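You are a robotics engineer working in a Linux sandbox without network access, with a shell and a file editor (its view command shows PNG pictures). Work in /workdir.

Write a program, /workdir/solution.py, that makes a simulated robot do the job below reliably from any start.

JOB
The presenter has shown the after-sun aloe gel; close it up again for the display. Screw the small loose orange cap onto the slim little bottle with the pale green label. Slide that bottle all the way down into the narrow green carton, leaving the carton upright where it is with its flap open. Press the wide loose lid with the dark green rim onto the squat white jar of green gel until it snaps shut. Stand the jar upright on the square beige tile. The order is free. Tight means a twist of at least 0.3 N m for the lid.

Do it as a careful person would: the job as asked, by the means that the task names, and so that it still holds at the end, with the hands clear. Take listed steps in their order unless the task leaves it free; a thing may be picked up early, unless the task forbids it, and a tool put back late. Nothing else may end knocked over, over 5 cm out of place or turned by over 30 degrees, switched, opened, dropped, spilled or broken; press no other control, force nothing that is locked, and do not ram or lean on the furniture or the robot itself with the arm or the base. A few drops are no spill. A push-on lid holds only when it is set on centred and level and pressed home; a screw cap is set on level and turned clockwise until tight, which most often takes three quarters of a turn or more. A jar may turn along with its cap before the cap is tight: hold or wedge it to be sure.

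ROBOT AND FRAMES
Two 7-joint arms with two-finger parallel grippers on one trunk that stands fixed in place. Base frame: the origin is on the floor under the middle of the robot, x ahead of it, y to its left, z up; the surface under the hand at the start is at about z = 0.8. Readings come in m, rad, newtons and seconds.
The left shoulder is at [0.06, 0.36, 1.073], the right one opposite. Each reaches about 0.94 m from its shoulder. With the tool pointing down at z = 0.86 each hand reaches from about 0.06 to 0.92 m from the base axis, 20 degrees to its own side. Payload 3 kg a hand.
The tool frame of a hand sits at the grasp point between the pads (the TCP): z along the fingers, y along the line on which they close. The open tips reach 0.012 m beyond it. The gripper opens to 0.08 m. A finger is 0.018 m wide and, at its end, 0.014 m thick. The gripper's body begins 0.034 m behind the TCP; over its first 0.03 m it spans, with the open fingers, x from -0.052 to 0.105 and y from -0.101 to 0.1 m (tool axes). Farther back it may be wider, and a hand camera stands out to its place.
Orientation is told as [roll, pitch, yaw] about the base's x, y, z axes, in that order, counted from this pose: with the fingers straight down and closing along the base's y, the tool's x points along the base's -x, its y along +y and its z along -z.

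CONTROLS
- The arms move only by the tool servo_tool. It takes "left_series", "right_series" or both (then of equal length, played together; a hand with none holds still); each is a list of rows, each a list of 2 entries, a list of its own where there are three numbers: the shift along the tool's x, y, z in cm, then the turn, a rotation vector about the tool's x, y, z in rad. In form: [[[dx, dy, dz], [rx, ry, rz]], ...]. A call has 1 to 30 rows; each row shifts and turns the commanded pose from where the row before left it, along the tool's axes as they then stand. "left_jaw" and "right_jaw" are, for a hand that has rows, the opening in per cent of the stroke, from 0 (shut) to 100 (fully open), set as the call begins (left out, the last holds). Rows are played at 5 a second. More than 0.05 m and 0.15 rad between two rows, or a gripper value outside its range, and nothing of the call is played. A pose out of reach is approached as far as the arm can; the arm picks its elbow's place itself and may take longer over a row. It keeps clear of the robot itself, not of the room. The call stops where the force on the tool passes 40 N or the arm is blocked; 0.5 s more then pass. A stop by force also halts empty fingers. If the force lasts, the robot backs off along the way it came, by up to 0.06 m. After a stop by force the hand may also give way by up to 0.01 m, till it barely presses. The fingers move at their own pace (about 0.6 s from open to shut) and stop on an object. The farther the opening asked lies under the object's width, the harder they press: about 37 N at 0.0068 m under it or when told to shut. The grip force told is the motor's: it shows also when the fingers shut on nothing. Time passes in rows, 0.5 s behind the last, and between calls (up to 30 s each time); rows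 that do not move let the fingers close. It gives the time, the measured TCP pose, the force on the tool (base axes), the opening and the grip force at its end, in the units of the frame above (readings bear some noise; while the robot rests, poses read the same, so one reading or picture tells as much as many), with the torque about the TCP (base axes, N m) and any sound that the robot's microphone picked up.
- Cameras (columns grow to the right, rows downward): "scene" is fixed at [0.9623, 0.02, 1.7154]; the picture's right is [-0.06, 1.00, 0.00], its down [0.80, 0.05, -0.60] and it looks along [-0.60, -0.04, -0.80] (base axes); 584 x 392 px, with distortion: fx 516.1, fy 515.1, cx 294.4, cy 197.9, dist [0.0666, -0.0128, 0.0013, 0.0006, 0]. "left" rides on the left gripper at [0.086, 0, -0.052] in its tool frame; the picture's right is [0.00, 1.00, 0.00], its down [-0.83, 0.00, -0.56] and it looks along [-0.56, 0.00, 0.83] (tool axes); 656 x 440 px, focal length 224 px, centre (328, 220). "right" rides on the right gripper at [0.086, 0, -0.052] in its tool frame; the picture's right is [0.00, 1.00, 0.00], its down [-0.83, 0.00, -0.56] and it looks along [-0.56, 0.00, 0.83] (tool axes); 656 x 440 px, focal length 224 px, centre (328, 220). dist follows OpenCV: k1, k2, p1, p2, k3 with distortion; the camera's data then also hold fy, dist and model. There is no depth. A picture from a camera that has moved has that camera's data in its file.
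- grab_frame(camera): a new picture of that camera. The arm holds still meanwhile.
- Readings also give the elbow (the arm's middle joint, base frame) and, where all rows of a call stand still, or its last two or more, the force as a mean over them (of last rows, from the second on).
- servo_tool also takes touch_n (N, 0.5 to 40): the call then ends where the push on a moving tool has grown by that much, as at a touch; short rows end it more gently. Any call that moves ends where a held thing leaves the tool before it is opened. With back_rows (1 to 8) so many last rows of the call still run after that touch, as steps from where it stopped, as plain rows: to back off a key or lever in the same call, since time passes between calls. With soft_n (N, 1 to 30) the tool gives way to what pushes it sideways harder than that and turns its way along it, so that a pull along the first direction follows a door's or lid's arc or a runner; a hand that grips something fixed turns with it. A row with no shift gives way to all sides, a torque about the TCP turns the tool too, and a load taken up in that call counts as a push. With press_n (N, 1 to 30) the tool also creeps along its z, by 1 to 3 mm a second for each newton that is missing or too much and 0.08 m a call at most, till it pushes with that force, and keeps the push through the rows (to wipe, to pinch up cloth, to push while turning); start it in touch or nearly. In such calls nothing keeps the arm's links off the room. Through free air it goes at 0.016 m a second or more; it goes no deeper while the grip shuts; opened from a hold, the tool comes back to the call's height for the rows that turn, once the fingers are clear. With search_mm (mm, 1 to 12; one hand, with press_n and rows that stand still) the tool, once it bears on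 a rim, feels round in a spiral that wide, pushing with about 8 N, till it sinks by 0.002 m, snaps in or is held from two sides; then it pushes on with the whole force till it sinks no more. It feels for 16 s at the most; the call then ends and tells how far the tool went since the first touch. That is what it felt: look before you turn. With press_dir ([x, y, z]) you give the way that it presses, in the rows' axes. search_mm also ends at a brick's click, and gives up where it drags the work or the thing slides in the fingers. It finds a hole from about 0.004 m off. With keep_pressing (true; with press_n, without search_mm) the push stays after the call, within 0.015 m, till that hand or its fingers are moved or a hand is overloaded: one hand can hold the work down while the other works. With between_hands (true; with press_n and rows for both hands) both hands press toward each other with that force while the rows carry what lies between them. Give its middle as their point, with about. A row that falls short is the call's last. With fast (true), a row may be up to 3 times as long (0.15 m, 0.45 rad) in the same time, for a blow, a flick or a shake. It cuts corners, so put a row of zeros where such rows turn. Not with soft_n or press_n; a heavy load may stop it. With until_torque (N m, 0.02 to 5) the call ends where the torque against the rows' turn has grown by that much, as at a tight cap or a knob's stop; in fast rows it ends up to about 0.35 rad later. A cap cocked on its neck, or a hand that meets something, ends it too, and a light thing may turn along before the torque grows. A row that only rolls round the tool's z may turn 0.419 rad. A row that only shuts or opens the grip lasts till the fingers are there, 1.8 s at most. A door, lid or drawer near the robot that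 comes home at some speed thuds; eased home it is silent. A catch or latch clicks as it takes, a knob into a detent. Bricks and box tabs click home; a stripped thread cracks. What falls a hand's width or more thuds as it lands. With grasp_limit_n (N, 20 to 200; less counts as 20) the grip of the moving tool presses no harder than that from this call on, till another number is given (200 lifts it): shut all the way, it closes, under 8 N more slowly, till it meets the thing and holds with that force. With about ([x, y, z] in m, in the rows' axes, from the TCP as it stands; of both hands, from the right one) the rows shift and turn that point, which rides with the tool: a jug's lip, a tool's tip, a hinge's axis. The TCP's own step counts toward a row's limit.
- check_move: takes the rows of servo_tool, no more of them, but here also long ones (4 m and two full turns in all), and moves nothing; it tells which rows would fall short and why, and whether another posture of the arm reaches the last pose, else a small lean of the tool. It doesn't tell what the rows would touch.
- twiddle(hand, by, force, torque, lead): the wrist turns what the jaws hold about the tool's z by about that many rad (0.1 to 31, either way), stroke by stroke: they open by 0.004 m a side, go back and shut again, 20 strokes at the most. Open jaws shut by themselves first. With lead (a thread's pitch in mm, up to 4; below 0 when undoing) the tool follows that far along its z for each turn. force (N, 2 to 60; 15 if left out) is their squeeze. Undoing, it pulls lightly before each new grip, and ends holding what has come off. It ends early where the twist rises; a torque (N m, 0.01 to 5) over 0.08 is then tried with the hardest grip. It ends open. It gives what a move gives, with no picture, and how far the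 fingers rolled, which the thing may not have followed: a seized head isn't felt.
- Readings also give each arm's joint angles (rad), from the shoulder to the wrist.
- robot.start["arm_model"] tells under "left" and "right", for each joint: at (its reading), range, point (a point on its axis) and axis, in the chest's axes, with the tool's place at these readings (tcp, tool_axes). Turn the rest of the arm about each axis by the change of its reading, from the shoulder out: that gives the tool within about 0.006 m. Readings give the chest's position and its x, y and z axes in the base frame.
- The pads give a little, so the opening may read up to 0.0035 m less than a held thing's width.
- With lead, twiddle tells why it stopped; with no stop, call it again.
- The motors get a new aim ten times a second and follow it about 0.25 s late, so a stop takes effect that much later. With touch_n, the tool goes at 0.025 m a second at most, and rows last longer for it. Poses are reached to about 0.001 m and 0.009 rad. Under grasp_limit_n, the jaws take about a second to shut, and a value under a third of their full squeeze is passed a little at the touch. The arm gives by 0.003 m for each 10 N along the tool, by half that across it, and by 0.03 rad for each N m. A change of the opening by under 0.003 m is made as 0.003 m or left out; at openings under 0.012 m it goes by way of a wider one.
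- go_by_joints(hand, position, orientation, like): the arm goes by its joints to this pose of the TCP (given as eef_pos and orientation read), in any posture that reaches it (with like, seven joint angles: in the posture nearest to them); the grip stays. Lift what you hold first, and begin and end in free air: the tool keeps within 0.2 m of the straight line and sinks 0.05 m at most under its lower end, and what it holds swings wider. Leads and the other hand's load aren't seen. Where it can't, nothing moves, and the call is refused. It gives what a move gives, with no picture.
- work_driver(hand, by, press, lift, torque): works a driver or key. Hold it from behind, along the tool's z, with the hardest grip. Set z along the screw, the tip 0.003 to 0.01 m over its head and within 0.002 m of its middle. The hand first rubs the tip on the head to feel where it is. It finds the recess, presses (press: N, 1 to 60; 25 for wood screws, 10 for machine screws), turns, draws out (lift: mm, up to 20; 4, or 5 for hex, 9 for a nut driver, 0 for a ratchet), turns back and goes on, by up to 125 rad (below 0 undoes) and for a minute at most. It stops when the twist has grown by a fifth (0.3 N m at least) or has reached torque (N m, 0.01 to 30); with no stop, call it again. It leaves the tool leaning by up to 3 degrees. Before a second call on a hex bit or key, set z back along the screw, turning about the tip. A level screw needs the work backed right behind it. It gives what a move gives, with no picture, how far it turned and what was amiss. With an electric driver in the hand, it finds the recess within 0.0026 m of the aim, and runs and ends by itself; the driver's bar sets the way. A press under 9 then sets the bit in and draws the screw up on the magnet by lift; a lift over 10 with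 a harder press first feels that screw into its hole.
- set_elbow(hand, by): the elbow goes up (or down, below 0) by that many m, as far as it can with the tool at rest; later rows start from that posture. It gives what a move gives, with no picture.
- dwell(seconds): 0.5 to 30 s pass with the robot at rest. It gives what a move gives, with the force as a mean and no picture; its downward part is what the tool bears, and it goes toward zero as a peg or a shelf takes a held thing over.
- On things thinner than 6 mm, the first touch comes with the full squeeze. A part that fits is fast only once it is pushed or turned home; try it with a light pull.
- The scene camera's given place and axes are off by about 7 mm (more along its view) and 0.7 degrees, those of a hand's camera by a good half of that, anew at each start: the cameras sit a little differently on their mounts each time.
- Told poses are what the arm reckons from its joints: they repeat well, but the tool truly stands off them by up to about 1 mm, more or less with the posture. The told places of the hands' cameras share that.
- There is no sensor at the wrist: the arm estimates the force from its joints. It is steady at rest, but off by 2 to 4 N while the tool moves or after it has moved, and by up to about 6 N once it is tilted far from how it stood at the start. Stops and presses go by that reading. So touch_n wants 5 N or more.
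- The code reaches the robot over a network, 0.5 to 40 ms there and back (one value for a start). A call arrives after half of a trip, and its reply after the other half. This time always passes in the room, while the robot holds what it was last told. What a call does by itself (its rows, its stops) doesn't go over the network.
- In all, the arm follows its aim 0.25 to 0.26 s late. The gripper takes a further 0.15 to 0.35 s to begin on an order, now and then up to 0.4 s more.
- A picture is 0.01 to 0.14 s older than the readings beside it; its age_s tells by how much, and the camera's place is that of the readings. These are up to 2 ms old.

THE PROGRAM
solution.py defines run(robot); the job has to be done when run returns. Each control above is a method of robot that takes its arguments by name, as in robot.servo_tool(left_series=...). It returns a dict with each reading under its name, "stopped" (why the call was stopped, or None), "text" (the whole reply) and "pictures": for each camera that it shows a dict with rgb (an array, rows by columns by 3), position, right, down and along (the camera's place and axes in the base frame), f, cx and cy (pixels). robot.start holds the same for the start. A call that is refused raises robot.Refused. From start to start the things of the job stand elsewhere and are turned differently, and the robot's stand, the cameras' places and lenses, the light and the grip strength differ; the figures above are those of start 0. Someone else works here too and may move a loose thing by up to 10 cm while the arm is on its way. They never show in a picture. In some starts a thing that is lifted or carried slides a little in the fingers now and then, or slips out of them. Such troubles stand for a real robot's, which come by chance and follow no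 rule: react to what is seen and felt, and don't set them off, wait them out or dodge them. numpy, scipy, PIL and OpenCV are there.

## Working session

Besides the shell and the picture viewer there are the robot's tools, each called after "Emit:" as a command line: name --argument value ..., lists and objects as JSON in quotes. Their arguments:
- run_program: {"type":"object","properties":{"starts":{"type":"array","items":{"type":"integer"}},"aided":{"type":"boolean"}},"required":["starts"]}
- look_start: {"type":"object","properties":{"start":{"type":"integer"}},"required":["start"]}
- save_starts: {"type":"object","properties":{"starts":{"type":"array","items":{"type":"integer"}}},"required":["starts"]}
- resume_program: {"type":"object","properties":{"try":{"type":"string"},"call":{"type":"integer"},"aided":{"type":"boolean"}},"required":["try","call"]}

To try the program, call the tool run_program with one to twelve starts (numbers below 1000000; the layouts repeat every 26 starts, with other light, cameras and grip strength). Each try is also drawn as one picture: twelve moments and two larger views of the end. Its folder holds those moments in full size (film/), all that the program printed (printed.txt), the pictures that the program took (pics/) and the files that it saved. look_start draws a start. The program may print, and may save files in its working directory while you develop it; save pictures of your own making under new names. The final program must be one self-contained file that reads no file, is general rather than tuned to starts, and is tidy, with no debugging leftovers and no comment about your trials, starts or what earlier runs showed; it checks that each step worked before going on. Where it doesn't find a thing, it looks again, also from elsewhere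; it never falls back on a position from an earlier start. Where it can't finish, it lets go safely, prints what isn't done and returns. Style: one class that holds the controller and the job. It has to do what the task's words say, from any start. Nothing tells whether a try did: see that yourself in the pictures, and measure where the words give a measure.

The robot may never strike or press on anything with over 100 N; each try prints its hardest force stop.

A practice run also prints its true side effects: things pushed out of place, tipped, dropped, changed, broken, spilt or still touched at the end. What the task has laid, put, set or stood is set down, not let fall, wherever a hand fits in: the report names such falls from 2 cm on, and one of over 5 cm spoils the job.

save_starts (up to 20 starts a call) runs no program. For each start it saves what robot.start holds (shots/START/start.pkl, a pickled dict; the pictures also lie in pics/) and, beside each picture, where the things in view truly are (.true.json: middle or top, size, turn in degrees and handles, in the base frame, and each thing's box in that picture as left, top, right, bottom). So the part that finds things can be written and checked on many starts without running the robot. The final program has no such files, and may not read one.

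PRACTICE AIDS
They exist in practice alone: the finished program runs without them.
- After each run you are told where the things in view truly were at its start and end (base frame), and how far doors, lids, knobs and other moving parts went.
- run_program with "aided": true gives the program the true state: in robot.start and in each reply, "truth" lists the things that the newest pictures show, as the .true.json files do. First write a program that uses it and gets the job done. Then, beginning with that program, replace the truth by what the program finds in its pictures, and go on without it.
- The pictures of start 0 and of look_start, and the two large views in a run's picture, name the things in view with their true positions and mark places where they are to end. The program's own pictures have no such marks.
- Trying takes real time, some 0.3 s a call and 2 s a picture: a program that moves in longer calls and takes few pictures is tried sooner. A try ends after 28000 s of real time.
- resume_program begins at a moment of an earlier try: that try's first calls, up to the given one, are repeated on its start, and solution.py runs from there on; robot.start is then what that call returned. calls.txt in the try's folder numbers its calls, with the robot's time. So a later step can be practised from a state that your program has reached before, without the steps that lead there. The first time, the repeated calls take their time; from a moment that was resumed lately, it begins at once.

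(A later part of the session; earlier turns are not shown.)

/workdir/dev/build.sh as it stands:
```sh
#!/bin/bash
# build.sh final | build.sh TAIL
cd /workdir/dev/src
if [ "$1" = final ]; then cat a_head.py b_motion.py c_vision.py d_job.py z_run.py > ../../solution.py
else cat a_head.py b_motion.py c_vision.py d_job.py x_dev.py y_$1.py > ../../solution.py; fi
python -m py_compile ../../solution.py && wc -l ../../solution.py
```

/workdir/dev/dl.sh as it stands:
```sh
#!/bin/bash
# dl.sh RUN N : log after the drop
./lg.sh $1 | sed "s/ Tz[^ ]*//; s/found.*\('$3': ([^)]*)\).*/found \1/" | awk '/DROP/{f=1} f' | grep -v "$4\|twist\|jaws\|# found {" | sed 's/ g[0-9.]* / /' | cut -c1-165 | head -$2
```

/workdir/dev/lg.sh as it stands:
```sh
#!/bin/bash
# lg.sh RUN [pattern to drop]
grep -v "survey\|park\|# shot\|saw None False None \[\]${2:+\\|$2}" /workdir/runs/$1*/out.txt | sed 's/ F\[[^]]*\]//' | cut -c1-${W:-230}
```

```bash
cd /workdir/dev && cat src/d_job.py src/x_dev.py src/z_run.py src/y_drop.py
```

```text
    # ---- Picking and placing ----

    def held(self, hand, pose=None):
        """The place of the hand's load with the hand at that pose, or where it is aimed."""
        pose, grip = self.aim[hand] if pose is None else pose, self.load[hand][1]
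        return np.r_[placed(grip[:3], pose)[0], pose[3:] + grip[3:]]

    def over(self, hand, point, yaw):
        """The pose at which the hand's load is upright with its foot at the point."""
        pose = np.r_[np.zeros(3), -self.load[hand][1][3:5], yaw]
        pose[:3] = point[:3] - self.held(hand, pose)[:3]
        return pose

    def sight(self, hand, name, pose):
        """Goes to the pose and finds the thing anew from there, else from higher up and other sides."""
        high = max(pose[2] + 0.02, TABLE + 0.2 - (self.load[hand][1][2] if self.load[hand] else 0.0))
        way = np.sign(self.mid_yaw(hand, pose) - pose[5])
        for lookout in [pose] + [np.r_[self.at[name][:2], high, 0.0, 0.0, pose[5] + turn * way] for turn in (1.2, 2.4)]:
            self.travel(hand, lookout)
            if self.observe(hand, name):
                return
        raise RuntimeError(f"the {name} is not where it was")

    def approach(self, hand, name, plan, *heights):
        """Comes in to these heights over the planned pose, and gives the pose that suits the thing as last seen."""
        top = GRIP[name][0] if name in GRIP else 0.0
        for _ in range(4):
            pose, before = plan(), self.obstacles()
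            if pose is None:
                raise RuntimeError(f"the {hand} hand cannot get at the {name}")
            for height in heights:
                was, near = self.at[name], backed(pose, height)
                self.sight(hand, name, near)
                if np.abs(self.obstacles() - before).max() > 0.01:
                    break
                if abs(self.aim[hand][5] - near[5]) > 0.5:
                    self.travel(hand, near)
                pose = pose + np.r_[along(self.at[name], top) - along(was, top), np.zeros(3)]
            else:
                return pose
        raise RuntimeError(f"the {name} does not stay where it was seen")

    def holds(self, name):
        """The ways to take a thing as it rests, best first: height along it, width there and leans of the hand."""
        height, width, _ = GRIP[name]
        body = [(z, 2 * ROUND[name][0]) for z in (0.06, 0.085, 0.025) if "bottle" in name]
        if self.at[name][4] == 0:
            return [(height, width, (0.0,)), (height, width, LEANS)] + [(*hold, (-0.8, 0.8, 1.2)) for hold in body[:2]]
        return [(height, width, STEEP)] + [(*hold, (0.0, *LEANS)) for hold in [(height, width)] + body]

    def grip_stance(self, hand, name, hold=None, place=None, without=()):
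        """The pose for taking a thing with that hold, from straight above if none is given, or None."""
        place = self.at[name] if place is None else place
        height, _, leans = hold or (*GRIP[name][:2], (0.0,))
        point = along(place, height)
        point[2] = max(point[2], lowest(name, place) + GRIP["cap"][0])
        yaws = None
        if lies(place):
            yaws = [place[5]] if leans == STEEP else [place[5], place[5] + np.pi]
        return self.stance(hand, point, GRIP[name][2], (name, "tile", *without), leans, yaws)

    def pick(self, hand, name, hold=None):
        self.park(OTHER[hand])
        width, gap = (hold or GRIP[name])[1], GRIP[name][2]
        self.jaws(hand, gap)
        afar = 0.2 - GRIP[name][0] * (self.at[name][4] == 0)
        pose = self.approach(hand, name, lambda: self.grip_stance(hand, name, hold), afar, 0.04)
        self.move(hand, backed(pose, 0.04), backed(pose, 0.018))
        if self.touch(hand, pose, 8.0) and self.pose(hand)[2] > pose[2] + 0.002:
            raise RuntimeError(f"the fingers met something above the {name}")
        if self.pose(hand)[2] < pose[2] - 0.001:
            self.move(hand, raised(self.aim[hand], 0.001))
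        self.jaws(hand, 0.0)
        if not -0.004 < self.opening(hand) - width < (0.008 if self.at[name][4] else 0.001):
            self.jaws(hand, gap)
            raise RuntimeError(f"the fingers missed the {name}")
        place, at = self.at.pop(name), self.pose(hand)
        foot, axis = (place - at)[:3] @ turn_of(at), turn_of(place)[:, 2] @ turn_of(at)
        self.load[hand] = (name, np.array([foot[0], 0.0, foot[2], 0.0, np.arctan2(axis[0], axis[2]), 0.0]))
        self.gap[hand] = width
        self.move(hand, backed(pose, 0.025), step=0.01)
        self.move(hand, backed(pose, 0.06), step=0.02)
        self.observe(hand)

    def put_stance(self, hand, place):
        """The pose that sets the load on the place, turned toward upright if the hand can lean that far, or None."""
        name, grip = self.load[hand]
        radius, height = ROUND[name]
        wanted = np.pi / 2 * (abs(self.held(hand)[4]) > 2.4) - grip[4]
        leans = [lean for lean in wanted + np.arange(0, 0.5 * np.arctan(2 * radius / height), 0.1) if abs(lean) < 0.9]
        for lean in leans + [self.aim[hand][4]]:
            foot = lowest(name, self.held(hand, np.array([0, 0, 0, 0, lean, 0.0])))
            pose = self.stance(hand, place[:3] - [0, 0, foot], GRIP[name][2], ("tile",), (lean,), laden=True)
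            if pose is not None:
                pose[2] = place[2] - foot
                return pose
        return None

    def put(self, hand, place):
        name, pose = self.load[hand][0], self.put_stance(hand, place)
        if pose is None:
            raise RuntimeError(f"there is no room to put the {name} down")
        self.travel(hand, raised(pose, 0.03))
        if not self.touch(hand, raised(pose, -0.015)):
            raise RuntimeError(f"the {name} did not come to stand")
        rest = self.held(hand)
        self.at[name] = np.r_[rest[:2], place[2], np.zeros(3)] if abs(rest[4]) < 0.5 else rest
        self.release(hand, GRIP[name][2])
        self.move(hand, backed(self.aim[hand], 0.05))

    def release(self, hand, gap):
        self.load[hand] = None
        self.jaws(hand, gap)

    def set_on(self, hand, seat, depth):
        """Lowers a cap or lid at points ever farther round its seat, till it sinks past the rim."""
        name = self.load[hand][0]
        for k in range(20):
            pose = seat + np.r_[0.0005 * np.sqrt(k) * np.array([np.cos(2.4 * k), np.sin(2.4 * k)]), np.zeros(4)]
            above = raised(pose, depth + 0.004)
            self.move(hand, raised(self.aim[hand], above[2] - self.aim[hand][2]) if k else raised(above, 0.01), above)
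            if not self.touch(hand, raised(pose, -0.006), step=0.003):
                raise RuntimeError(f"there is nothing under the {name}")
            if self.pose(hand)[2] < seat[2] + 0.5 * depth:
                return
        raise RuntimeError(f"the {name} does not go over the rim")

    def free_spot(self, name, hands, near):
        """A bare place with room around it that all these hands reach."""
        spots = block([0.3, -0.4, TABLE], [0.8, 0.44, TABLE], (26, 43, 1))
        points = np.vstack([self.obstacles((name,)), self.clutter])
        tall = np.where(points[:, 2] > TABLE + 0.07, 0.06, 0.0)
        space = np.array([(np.linalg.norm((points - spot)[:, :2], axis=1) - tall).min(initial=0.12) for spot in spots])
        for spot in spots[np.argsort(np.linalg.norm((spots - near[:3])[:, :2], axis=1) - 5 * space)]:
            place = np.r_[spot, np.zeros(3)]
            if (all(0.45 < np.linalg.norm((spot - self.shoulder(hand))[:2]) < 0.72 for hand in hands)
                    and all(self.grip_stance(hand, name, place=place) is not None for hand in hands)):
                return place
        raise RuntimeError(f"there is no free spot for the {name}")

    def taker(self, name, first):
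        """A hand and a hold with which a thing can be taken where it is, or None."""
        return next(((hand, hold) for hold in self.holds(name) for hand in (first, OTHER[first])
                     if self.grip_stance(hand, name, hold) is not None), None)

    def bring(self, name, to):
        """Sets a thing on a free spot within reach of the hand 'to'."""
        hand, hold = self.taker(name, to) or (None, None)
        if hand is None:
            raise RuntimeError(f"no hand can get at the {name}")
        spot = self.free_spot(name, {hand, to}, self.at[name])
        self.pick(hand, name, hold)
        self.put(hand, spot)

    def lay_open(self, name, hand):
        """Sees to it, with as few moves as will do, that the hand can take a thing from straight above."""
        others = sorted(other for other in set(ROUND) & set(self.at) - {name} if self.at[other][4] == 0)
        for blockers in [(), *combinations(others, 1), (name,), *combinations(others, 2)]:
            if ((name in blockers or self.grip_stance(hand, name, without=blockers) is not None)
                    and all(self.taker(blocker, hand) for blocker in blockers)):
                for blocker in blockers:
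                    self.bring(blocker, hand)
                return
        raise RuntimeError(f"the {name} is hemmed in")

    def take(self, hand, name):
        """Gets a thing into the hand, gripped from straight above, also out of the other hand."""
        if self.load[OTHER[hand]]:
            self.put(OTHER[hand], self.free_spot(name, HANDS, self.aim[OTHER[hand]]))
        if not self.load[hand]:
            self.lay_open(name, hand)
            self.pick(hand, name)

    def make_ready(self, *names):
        """Checks that these things have been found, and stands up those that have fallen over."""
        for _ in range(6):
            for name in names:
                if name not in self.at:
                    raise RuntimeError(f"the {name} is not to be seen")
            if self.upset and "cap" in names:
                self.study_cap()
            fallen = [name for name in names if self.at[name][4]]
            if not fallen:
                return
            self.bring(fallen[0], "left")
            self.survey()
        raise RuntimeError(f"the {fallen[0]} does not stand up")

    # ---- The bottle ----

    def stroke_stance(self, hand):
        """The first pose of a long clockwise stroke over the bottle, or None."""
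        point = self.at["bottle"][:3] + [0, 0, GRIP["capped bottle"][0]]
        first, last = (np.r_[point, 0.0, 0.0, self.mid_yaw(hand, point) + yaw] for yaw in (2.4, -2.4))
        room = self.room(hand, between(first, last, 1.0, 0.15), self.obstacles(("bottle", "cap")), GRIP["cap"][2])
        return first if room > 0.01 and self.reaches(hand, first, last) else None

    def screw(self, hand, angle, sink=0.0, **options):
        """Turns the load clockwise about the upright through its top, sinking by that much on the way."""
        start = self.aim[hand]
        top = along(self.held(hand), ROUND[self.load[hand][0]][1] - 0.008)
        shares = np.linspace(0.0, 1.0, 2 + int(abs(angle) / 0.12))[1:]
        return self.glide(hand, *[np.r_[placed(start[:3] - top, np.r_[top - [0, 0, sink * share], 0, 0, -angle * share])[0],
                                        start[3:] - [0, 0, angle * share]] for share in shares], **options)

    def screw_cap_on(self, hand):
        """Screws the cap onto the standing bottle and lifts the two by it."""
        if self.stroke_stance(hand) is None:
            self.bring("bottle", hand)
        self.take(hand, "cap")
        self.begun.add("capped bottle")
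        yaw = self.approach(hand, "bottle", lambda: self.stroke_stance(hand), 0.04)[5]
        self.set_on(hand, self.over(hand, raised(self.at["bottle"], 0.112), yaw), 0.0095)
        seat = self.pose(hand)[2]
        self.glide(hand, raised(self.aim[hand], -0.0025))
        stopped = self.screw(hand, 4.8, 0.0024)
        self.check_loads()
        self.load[hand] = ("capped bottle", raised(np.r_[self.load[hand][1][:3], np.zeros(3)], -TOP["capped bottle"][1]))
        self.at.pop("bottle")
        if stopped or seat - self.pose(hand)[2] < 0.0012:
            raise RuntimeError("the cap did not take the thread")
        self.move(hand, raised(self.aim[hand], 0.04), step=0.01)
        self.observe(hand)

    def meeting(self, hand):
        """Where the bottle's foot is held, and the poses from which the other hand grips it from the side."""
        helper, points = OTHER[hand], np.vstack([self.obstacles(), self.clutter])
        spots = block([0.4, -0.05, 0.935], [0.6, 0.2, 1.115], (5, 6, 7)) * [1, SIDE[hand], 1]
        for spot in spots[np.argsort(np.linalg.norm((spots - self.aim[hand][:3])[:, :2], axis=1) + 3 * spots[:, 2])]:
            side = np.r_[spot, 0.0, -1.45, SIDE[hand] * np.pi / 2]
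            ready = side - np.r_[0.0, 0.07 * SIDE[hand], np.zeros(4)]
            foot = np.r_[spot - [0, 0, 0.05], 0.0, 0.0, self.mid_yaw(hand, spot) + 2.0]
            top = self.over(hand, foot, foot[5])
            if (self.room(helper, [side, ready], points, STROKE) > 0.025
                    and self.room(hand, between(top, top - [0, 0, 0, 0, 0, 4.0], 1.0, 0.3), points, 0.044, True) > 0.025
                    and self.reaches(helper, side, ready) and self.reaches(hand, top)):
                return foot, ready, side
        raise RuntimeError("there is no room for the hands to meet")

    def tighten_cap(self, hand):
        """The other hand holds the bottle while this one twists the cap tight and grips it anew by its top."""
        helper = OTHER[hand]
        foot, ready, side = self.meeting(hand)
        self.travel(hand, self.over(hand, foot, foot[5]))
        self.observe(hand)
        self.move(hand, self.over(hand, foot, foot[5]))
        self.jaws(helper, STROKE)
        above = np.r_[ready[0], ready[1] - 0.08 * SIDE[hand], 1.16, ready[3:]]
        self.move(helper, above)
        try:
            self.move(helper, ready - np.r_[0.0, 0.02 * SIDE[hand], np.zeros(4)], ready)
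            self.move(helper, side, step=0.02)
            self.jaws(helper, 0.0)
            if abs(self.opening(helper) - 2 * ROUND["bottle"][0]) > 0.004:
                raise RuntimeError("the bottle is not between the fingers")
            self.twist(hand)
            self.made_fast.add("cap")
            name, grip = self.load[hand]
            self.jaws(hand, GRIP[name][2])
            lift = 0.129 + grip[2]
            self.move(hand, raised(self.aim[hand], lift))
            self.jaws(hand, 0.0)
            self.load[hand], self.gap[hand] = (name, raised(grip, -lift)), GRIP[name][1]
        finally:
            self.jaws(helper, STROKE)
            self.move(helper, ready, above)
            self.park(helper)

    def twist(self, hand):
        """Turns the cap on in steps till the wrist has felt it tight over several of them."""
        felt = []
        for _ in range(24):
            self.screw(hand, 0.16)
            felt.append(self.now[hand + "_torque"][2])
            if len(felt) > 5 and np.mean(felt[-6:]) > TIGHT:
                self.screw(hand, -0.03)
                return
        raise RuntimeError("the cap does not get tight")

    def carton_stance(self, hand):
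        """The pose with the fingertips just over the carton's mouth, clear of the flap, or None."""
        place = self.at["carton"]
        yaws = [place[5] + turn + off for turn in (0.0, np.pi) for off in (-0.5, 0.0, 0.5)]
        return self.stance(hand, place[:3] + [0, 0, CARTON[2] + TIP + 0.002], 0.032, ("carton", "capped bottle"),
                           yaws=yaws, rise=0.165, least=0.005)

    def box_bottle(self, hand):
        pose = self.approach(hand, "carton", lambda: self.carton_stance(hand), 0.165)
        mouth = self.over(hand, raised(self.at["carton"], CARTON[2] + 0.008), pose[5])
        self.move(hand, raised(mouth, 0.02), mouth, step=0.02)
        self.begun.add("full carton")
        deep = raised(mouth, pose[2] - mouth[2])
        if self.touch(hand, deep, step=0.005) and self.pose(hand)[2] > deep[2] + 0.005:
            raise RuntimeError("the bottle caught on the carton")
        self.release(hand, 0.032)
        self.at["full carton"] = self.at.pop("carton")
        self.park(hand)

    def bottle_is_packed(self):
        return "full carton" in self.at

    def pack_bottle(self):
        self.make_ready("carton", *(["capped bottle"] if "capped bottle" in self.at else ["bottle", "cap"]))
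        if "bottle" in self.at:
            self.screw_cap_on("left")
        if "cap" not in self.made_fast:
            self.take("left", "capped bottle")
            self.tighten_cap("left")
        hand = next((hand for hand in HANDS if self.carton_stance(hand) is not None), "left")
        self.take(hand, "capped bottle")
        self.box_bottle(hand)

    # ---- The jar ----

    def lid_stance(self, hand):
        return self.stance(hand, self.at["jar"][:3] + [0, 0, 0.057], STROKE, ("jar", "lid"), rise=0.07)

    def tile_stance(self, hand):
        """The pose over the tile's middle, or near it, at which the hand can stand the jar, or None."""
        points = self.at["tile"][:3] + [0, 0, TILE[1] + 0.057] + np.vstack([np.zeros(3), 0.012 * circle(6)])
        poses = (self.stance(hand, point, STROKE, ("tile", "jar", "shut jar"), rise=0.11) for point in points)
        return next((pose for pose in poses if pose is not None), None)

    def shut_jar(self, hand):
        """Presses the lid onto the standing jar till it snaps, and lifts the two by it."""
        if self.lid_stance(hand) is None:
            self.bring("jar", hand)
        self.take(hand, "lid")
        self.begun.add("shut jar")
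        yaw = self.approach(hand, "jar", lambda: self.lid_stance(hand), 0.07)[5]
        self.heard = ""
        self.set_on(hand, self.over(hand, raised(self.at["jar"], 0.0448), yaw), 0.0045)
        for _ in range(6):
            self.glide(hand, raised(self.aim[hand], -0.003), step=0.002)
            if "snap" in self.heard or self.now[hand + "_ft_force"][2] > 26:
                break
        if "snap" not in self.heard:
            raise RuntimeError("the lid did not snap")
        self.made_fast.add("lid")
        grip = self.load[hand][1]
        self.load[hand] = ("shut jar", np.r_[grip[:2], self.at.pop("jar")[2] - self.pose(hand)[2], np.zeros(3)])
        self.move(hand, raised(self.pose(hand), 0.025), step=0.005)

    def jar_is_stood(self):
        if not {"shut jar", "tile"} <= set(self.at) or "lid" not in self.made_fast:
            return False
        jar, tile = self.at["shut jar"], self.at["tile"]
        return jar[4] == 0 and np.abs((jar - tile)[:3] @ turn_of(tile))[:2].max() < TILE[0] - ROUND["jar"][0]

    def stand_jar(self):
        self.make_ready("tile", *(["shut jar"] if "shut jar" in self.at else ["jar", "lid"]))
        hands = sorted(HANDS[::-1], key=lambda hand: (self.tile_stance(hand) is None) + 2 * sum(
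            self.grip_stance(hand, name) is None for name in ("jar", "lid") if name in self.at))
        if "jar" in self.at:
            self.shut_jar(hands[0])
        hand = next((hand for hand in hands if self.tile_stance(hand) is not None), hands[0])
        self.take(hand, "shut jar")
        self.made_fast.add("lid")
        pose = self.approach(hand, "tile", lambda: self.tile_stance(hand), 0.11)
        self.put(hand, np.r_[pose[:2], TABLE + TILE[1]])
        self.park(hand)

    # ---- The job ----

    def let_go(self, hand):
        """Sets down what the hand holds, on a free spot if it can, and takes the hand out of the way."""
        self.aim[hand] = self.pose(hand)
        with suppress(RuntimeError):
            if self.load[hand]:
                self.move(hand, raised(self.aim[hand], 0.05), step=0.01)
                self.observe(hand)
        with suppress(RuntimeError):
            if self.load[hand]:
                self.put(hand, self.free_spot(self.load[hand][0], (hand,), self.aim[hand]))
        with suppress(RuntimeError):
            if self.load[hand]:
                self.touch(hand, raised(self.aim[hand], TABLE - self.aim[hand][2]))
                self.release(hand, GRIP[self.load[hand][0]][2])
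        with suppress(RuntimeError):
            self.park(hand)

    def work(self):
        tasks = [(self.pack_bottle, self.bottle_is_packed, "the bottle is not capped and in its carton"),
                 (self.stand_jar, self.jar_is_stood, "the jar is not shut and on its tile")]
        for tries_left in range(10, -1, -1):
            try:
                self.survey()
                undone = [task for task, is_done, _ in tasks if not is_done()]
                if not undone or not tries_left:
                    break
                for task in undone:
                    task()
            except (RuntimeError, self.robot.Refused) as setback:
                print("Setback:", setback)
                for hand in HANDS:
                    self.let_go(hand)
                self.upset, self.slant = True, self.chance.uniform(-2.0, 2.0)
                tasks.reverse()
        for _, is_done, lack in tasks:
            if not is_done():
                print("Not done:", lack)


import json, traceback, time
class Dev(AloeGelJob):
    def __init__(self, robot):
        super().__init__(robot)
        self.f = open("out.txt", "w"); self.T = {}; self.calls = 0; self.shots = []; self.absorb(robot.start)
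    def absorb(self, reply):
        for t in reply.get("truth") or []:
            n = t["name"]
            if n == "lid": n = "cap" if t["size"][0] < 0.04 else "lid"
            if n == "gel carton" and "top" in t: continue
            n = {"aloe gel bottle": "bottle", "aloe gel jar": "jar", "gel carton": "carton", "swatch tile": "tile"}.get(n, n)
            if n in ("cap", "bottle", "jar", "lid", "carton", "tile"): self.T[n] = t
    def note(self, *a):
        print("  #", *[np.round(x, 4) if isinstance(x, (float, np.ndarray)) else x for x in a], file=self.f, flush=True)
    def who(self):
        return "/".join(list(dict.fromkeys(f.name for f in traceback.extract_stack()[:-2] if f.name not in ("glide", "servo", "sight", "run", "work", "<module>", "_run_code", "_run_module_as_main", "move", "look")))[-2:])
    def servo(self, hand, rows, **o):
        before = dict(self.T)
        s = super().servo(hand, rows, **o); self.calls += 1; self.absorb(self.now); n = self.now
        ch = [f"{k}{v['centre']}y{v['yaw']:.0f}t{v['tilt']}" for k, v in self.T.items() if k in before and (v["centre"], v["yaw"], v["tilt"]) != (before[k]["centre"], before[k]["yaw"], before[k]["tilt"])]
        print(f"{self.calls} t{n['time']:.0f} {self.who()} {hand[0]} {n[hand+'_eef_pos']}{n[hand+'_orientation']} F{n[hand+'_ft_force']} Tz{n[hand+'_torque'][2]}/{n[OTHER[hand]+'_torque'][2]} o{n[hand+"_opening"]} g{n[hand+"_gripper_force"]} {np.round(n[hand+"_joint angles"],2).tolist() if self.JOINTS else ""} {('TOUCH' if 'as much as was asked' in (s or '') else s or '')[:120]} {n.pop('heard', '')} {' '.join(ch)}".replace(", ", ","), file=self.f, flush=True)
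        return s
    def look(self, hand):
        robot = self.robot; got = {}
        class R:
            start = robot.start
            def grab_frame(s, camera): got.update(robot.grab_frame(camera=camera)); return got
        self.robot = R()
        try: v = super().look(hand)
        finally: self.robot = robot
        self.calls += 1; self.absorb(got); L = self.load[hand]
        self.shots.append(dict(call=self.calls, cam=hand, tag=self.who(), truth=dict(self.T), pose=self.pose(hand).tolist(), opening=self.opening(hand), load=L and (L[0], L[1].tolist()), at={k: p.tolist() for k, p in self.at.items()}))
        json.dump(self.shots, open("shots.json", "w")); self.note("shot", len(self.shots) - 1, self.who())
        return v
    def err(self, n, p):
        t = self.T.get({"capped bottle": "bottle", "shut jar": "jar", "full carton": "carton"}.get(n, n))
        if t is None: return np.round(p, 3).tolist()
        return np.round(1e3 * (placed(np.array([0, 0, t["size"][2] / 2]), p)[0] - t["centre"]), 1).tolist()
    def search(self, views, name, rest, reach):
        s, p = super().search(views, name, rest, reach); self.sc[name] = max(self.sc.get(name, 0), round(float(s), 2)); return s, p
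    sc = {}; JOINTS = False
    def find_things(self, views):
        self.sc = {}; m = super().find_things(views)
        self.note("found", {n: (self.sc[n], self.err(n, p), round(float(p[4]), 1)) for n, p in self.at.items()}, "missing", [(n, self.sc[n]) for n in m], len(self.clutter)); return m
    def observe(self, hand, wanted=None):
        old = dict(self.at); self.sc = {}; r = super().observe(hand, wanted)
        self.note("saw", wanted, r, wanted and (self.sc[wanted], self.err(wanted, self.at[wanted])), [("MOVED", n, self.sc[n], self.err(n, p)) for n, p in self.at.items() if n != wanted and p is not old[n] or np.linalg.norm((p - old[n])[:2]) > 0.012]); return r
    def judge(self, *a):
        r = super().judge(*a); self.best = max(getattr(self, "best", 0), r[0]); return r
    def inspect(self, hand, view):
        self.best = 0
        try: super().inspect(hand, view)
        finally: n, g = self.load[hand]; self.note("held", n, round(float(self.best), 2), g, self.err(n, self.held(hand, self.pose(hand))))
    def let_go(self, hand):
        if hand == "left": self.note("SETBACK", traceback.format_exc().strip().splitlines()[-1])
        super().let_go(hand)


def run(robot):
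    AloeGelJob(robot).work()


PLAN = ["capped bottle"]; TILT = 0.45
class Drop(Dev):
    def __init__(self, robot):
        super().__init__(robot)
        self.rng = np.random.default_rng(int(robot.start["pictures"]["scene"]["rgb"].sum()) % 100000)
        self.plan = {n: 1 for n in PLAN}
    def travel(self, hand, goal):
        n = self.load[hand] and self.load[hand][0]
        if n in self.plan:
            self.plan[n] -= 1
            if self.plan[n] == 0:
                if TILT:
                    spot = self.free_spot(n, (hand,), self.aim[hand]); part = raised(self.over(hand, spot, self.mid_yaw(hand, spot) + self.rng.uniform(-2, 2)), 0.03)
                    super().travel(hand, part); part = part + [0, 0, 0, 0, TILT, 0]; self.move(hand, part); goal = part
                else:
                    share = self.rng.uniform(0.3, 0.9); part = self.aim[hand] + share * (goal - self.aim[hand]); part[2] = goal[2]
                    super().travel(hand, part)
                    self.glide(hand, part + (goal - part) * 0.9, step=0.02, **{hand + "_jaw": min(100, 100 * (self.gap[hand] + 0.004) / STROKE)})
                self.note("DROP", n)
                self.servo(hand, [STILL] * 3, **{hand + "_jaw": 100}); self.servo(hand, [STILL], **{hand + "_jaw": 0}); self.check_loads()
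        super().travel(hand, goal)


def run(robot):
    Drop(robot).work()
```

```bash
cd /workdir/dev && ./dl.sh 017_start2008 70 "capped bottle" lid; ls /workdir/runs | tail -8
```

```text
  # DROP capped bottle
37 t66 tighten_cap/travel l [0.5603,0.3203,0.9532][0.005,0.454,-0.33] o0.0799   thud bottle[0.61,0.335,0.815]y89t90 cap[0.667,0.333,0.815]y-91t90
38 t68 tighten_cap/travel l [0.5603,0.3203,0.9532][0.005,0.454,-0.33] o0.0    
  # SETBACK RuntimeError: the capped bottle slipped out of the left hand
  # found 'capped bottle': (0.73, [-1.4, -0.3, 0.0], 1.6)
54 t101 approach/travel r [0.5996,-0.0386,0.9997][-0.003,-0.006,2.023] o0.0799    
56 t102 approach/travel r [0.5997,-0.0398,0.8546][-0.007,-0.007,2.018] o0.0799    
58 t104 take/pick r [0.5997,-0.0405,0.8335][-0.003,0.004,2.018] o0.0799    
59 t105 pick/touch r [0.5997,-0.041,0.8132][0.002,-0.004,2.02] o0.0799    
  # saw jar True (0.91, [-0.7, -1.0, -0.5]) []
  # held shut jar 0.87 [ 0.0007  0.0002 -0.0575  0.006  -0.0032  0.    ] [-0.7, 0.6, -0.9]
  # saw tile True (0.76, [0.6, 0.0, 0.0]) []
78 t129 stand_jar/put r [0.48,-0.3452,0.9193][0.0,0.005,1.517] o0.0799    
82 t138 approach/travel l [0.6724,0.3326,1.0142][0.004,0.007,-0.021] o0.044    
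  # saw capped bottle True (0.84, [-0.3, 0.4, 0.0]) []
84 t140 approach/travel l [0.6734,0.3334,0.8554][0.002,0.0,-0.03] o0.044    
  # saw capped bottle True (0.77, [0.2, 0.6, 0.0]) []
86 t141 bring/pick l [0.6734,0.3335,0.8325][-0.002,-0.005,-0.025] o0.044    
87 t142 pick/touch l [0.6736,0.3334,0.8155][-0.002,-0.005,-0.025] o0.044    
89 t145 bring/pick l [0.6732,0.3337,0.84][0.003,-0.003,-0.024] o0.0226    bottle[0.61,0.335,0.839]y89t90 cap[0.667,0.334,0.839]y-91t90
90 t146 bring/pick l [0.6736,0.3338,0.8755][-0.004,0.002,-0.023] o0.0226    bottle[0.61,0.335,0.875]y90t90 cap[0.667,0.334,0.875]y-91t90
  # held capped bottle 0.76 [-1.2510e-01  2.0000e-04  2.0000e-04  1.5000e-03  1.5754e+00  0.0000e+00] [-0.5, 0.7, 0.6]
92 t150 put/travel l [0.5409,0.3397,0.8447][0.003,-0.002,1.44] o0.0226    bottle[0.533,0.277,0.844]y173t90 cap[0.54,0.333,0.844]y-8t90
93 t152 put/touch l [0.5409,0.3393,0.815][-0.003,0.0,1.448] o0.0226  TOUCH  bottle[0.533,0.277,0.815]y175t91 cap[0.54,0.333,0.814]y-7t91
95 t154 bring/put l [0.5407,0.3397,0.8649][-0.003,0.0,1.448] o0.0437    
  # found 'capped bottle': (0.59, [-1.3, 0.1, 0.0], 1.6)
111 t192 approach/travel l [0.5554,0.4817,0.9577][0.002,0.801,1.456] o0.0437    
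  # saw capped bottle True (0.76, [0.2, -1.1, 0.0]) []
113 t195 approach/travel l [0.5443,0.3656,0.8473][-0.002,0.803,1.452] o0.0437    
  # saw capped bottle True (0.73, [0.4, 0.3, 0.0]) []
115 t197 bring/pick l [0.5421,0.3512,0.8316][-0.002,0.803,1.452] o0.0437    
116 t198 pick/touch l [0.5409,0.3387,0.8187][-0.002,0.803,1.452] o0.0437    
118 t201 bring/pick l [0.5426,0.3566,0.8355][0.007,0.798,1.459] o0.0226    bottle[0.535,0.294,0.832]y172t90 cap[0.542,0.351,0.832]y-7t90
119 t202 bring/pick l [0.5458,0.3816,0.8617][-0.007,0.799,1.45] o0.0226    bottle[0.538,0.319,0.858]y173t90 cap[0.545,0.375,0.858]y-7t90
  # held capped bottle 0.79 [-0.0837  0.0008 -0.0916  0.0045  0.7697  0.    ] [-0.1, 0.1, -0.0]
121 t209 put/travel l [0.5724,0.3339,0.9609][-0.002,-0.454,-0.424] o0.0226    bottle[0.558,0.341,0.9]y-3t18 cap[0.574,0.333,0.954]y-101t18
122 t211 put/travel l [0.58,0.2993,0.9548][0.0,-0.764,-0.897] o0.0226    bottle[0.582,0.297,0.891]y-31t1 cap[0.582,0.297,0.948]y-127t1
123 t214 put/touch l [0.5803,0.2993,0.9244][0.003,-0.77,-0.899] o0.0226  TOUCH  bottle[0.583,0.297,0.861]y-31t0 cap[0.583,0.297,0.918]y-127t0
125 t216 bring/put l [0.5584,0.3272,0.9597][0.001,-0.77,-0.897] o0.0437    
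  # found 'capped bottle': (0.82, [-1.5, 0.2, 0.0], 0.0)
141 t250 approach/travel l [0.5821,0.2984,1.0][-0.005,-0.004,1.365] o0.0437    
  # saw capped bottle True (0.88, [-0.3, -0.6, 0.0]) []
143 t251 approach/travel l [0.5829,0.2965,0.9641][-0.001,-0.005,1.365] o0.0437    
  # saw capped bottle True (0.88, [-0.5, -0.3, 0.0]) []
145 t253 take/pick l [0.5829,0.2981,0.9425][0.0,0.004,1.365] o0.0437    
146 t255 pick/touch l [0.5832,0.2977,0.9242][0.0,0.004,1.365] o0.0437    
148 t257 take/pick l [0.5829,0.298,0.9492][0.002,0.004,1.367] o0.0237    bottle[0.581,0.298,0.861]y-32t0 cap[0.582,0.298,0.918]y-129t0
149 t258 take/pick l [0.583,0.2978,0.9539][0.0,0.004,1.365] o0.0  stopped in row 1 (left hand): the held thing left the tool; the commanded pose is now the measured 
  # SETBACK RuntimeError: the capped bottle slipped out of the left hand
  # found 'capped bottle': (0.82, [-1.1, 0.2, 0.0], 0.0)
165 t291 approach/travel l [0.5802,0.2979,1.0001][-0.002,0.002,-1.777] o0.044    
  # saw capped bottle True (0.86, [0.1, -0.2, 0.0]) []
167 t293 approach/travel l [0.5805,0.2977,0.9637][0.003,0.003,-1.773] o0.044    
  # saw capped bottle True (0.87, [-0.2, -0.2, 0.0]) []
169 t294 take/pick l [0.5808,0.2981,0.9422][-0.002,-0.005,-1.773] o0.044    
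170 t296 pick/touch l [0.5815,0.2979,0.9237][0.002,0.002,-1.772] o0.044    
172 t299 take/pick l [0.5808,0.298,0.9485][0.002,0.002,-1.772] o0.0226    bottle[0.581,0.298,0.886]y-32t0 cap[0.581,0.298,0.942]y-129t0
173 t300 take/pick l [0.5808,0.298,0.9844][0.0,0.001,-1.78] o0.0226    bottle[0.58,0.298,0.921]y-33t0 cap[0.581,0.298,0.978]y-129t0
  # held capped bottle 0.83 [ 0.0007 -0.0008 -0.1242 -0.0064 -0.0024  0.    ] [0.3, -0.4, 0.2]
175 t304 tighten_cap/travel l [0.5996,0.05,1.0099][0.005,0.004,0.688] o0.0226    bottle[0.6,0.05,0.947]y109t0 cap[0.6,0.05,1.004]y12t0
  # held capped bottle 0.91 [ 0.0007 -0.0007 -0.1242 -0.0062 -0.0018  0.    ] [-0.2, 0.2, -0.3]
177 t305 pack_bottle/tighten_cap l [0.5997,0.0499,1.0093][0.005,0.004,0.695] o0.0226    bottle[0.6,0.05,0.946]y109t0 cap[0.6,0.05,1.003]y13t0
179 t312 pack_bottle/tighten_cap r [0.6,-0.0991,1.16][0.035,-1.447,1.534] o0.0799    
180 t314 pack_bottle/tighten_cap r [0.6008,-0.0209,0.9347][-0.028,-1.451,1.595] o0.0799    bottle[0.6,0.049,0.946]y109t0 cap[0.6,0.049,1.003]y13t0
181 t315 pack_bottle/tighten_cap r [0.6003,0.0504,0.935][-0.022,-1.451,1.592] o0.0799    cap[0.6,0.05,1.003]y13t0
191 t325 pack_bottle/tighten_cap l [0.6,0.0495,1.0141][0.007,0.005,-0.23] o0.0437    
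194 t329 pack_bottle/tighten_cap r [0.6002,-0.0992,1.1602][0.003,-1.445,1.567] o0.0799    bottle[0.6,0.05,0.945]y104t1 cap[0.6,0.049,1.001]y-19t1
196 t338 approach/travel l [0.4632,0.084,1.1138][0.0,0.0,-2.249] o0.0226    bottle[0.464,0.084,1.045]y-11t0 cap[0.463,0.084,1.101]y-135t0
  # held capped bottle 0.86 [ 1.000e-04  1.000e-03 -1.304e-01  8.100e-03  4.000e-04  0.000e+00] [-0.5, 0.5, -0.6]
  # saw carton True (0.99, [-0.1, 0.7, 0.0]) []
015_start2001
016_start2002
016_start2003
016_start2004
016_start2005
017_start2006
017_start2007
017_start2008
```

```bash
cd /workdir/dev && ./build.sh plain && cat src/y_plain.py
```

```text
1152 ../../solution.py


def run(robot):
    Dev(robot).work()
```

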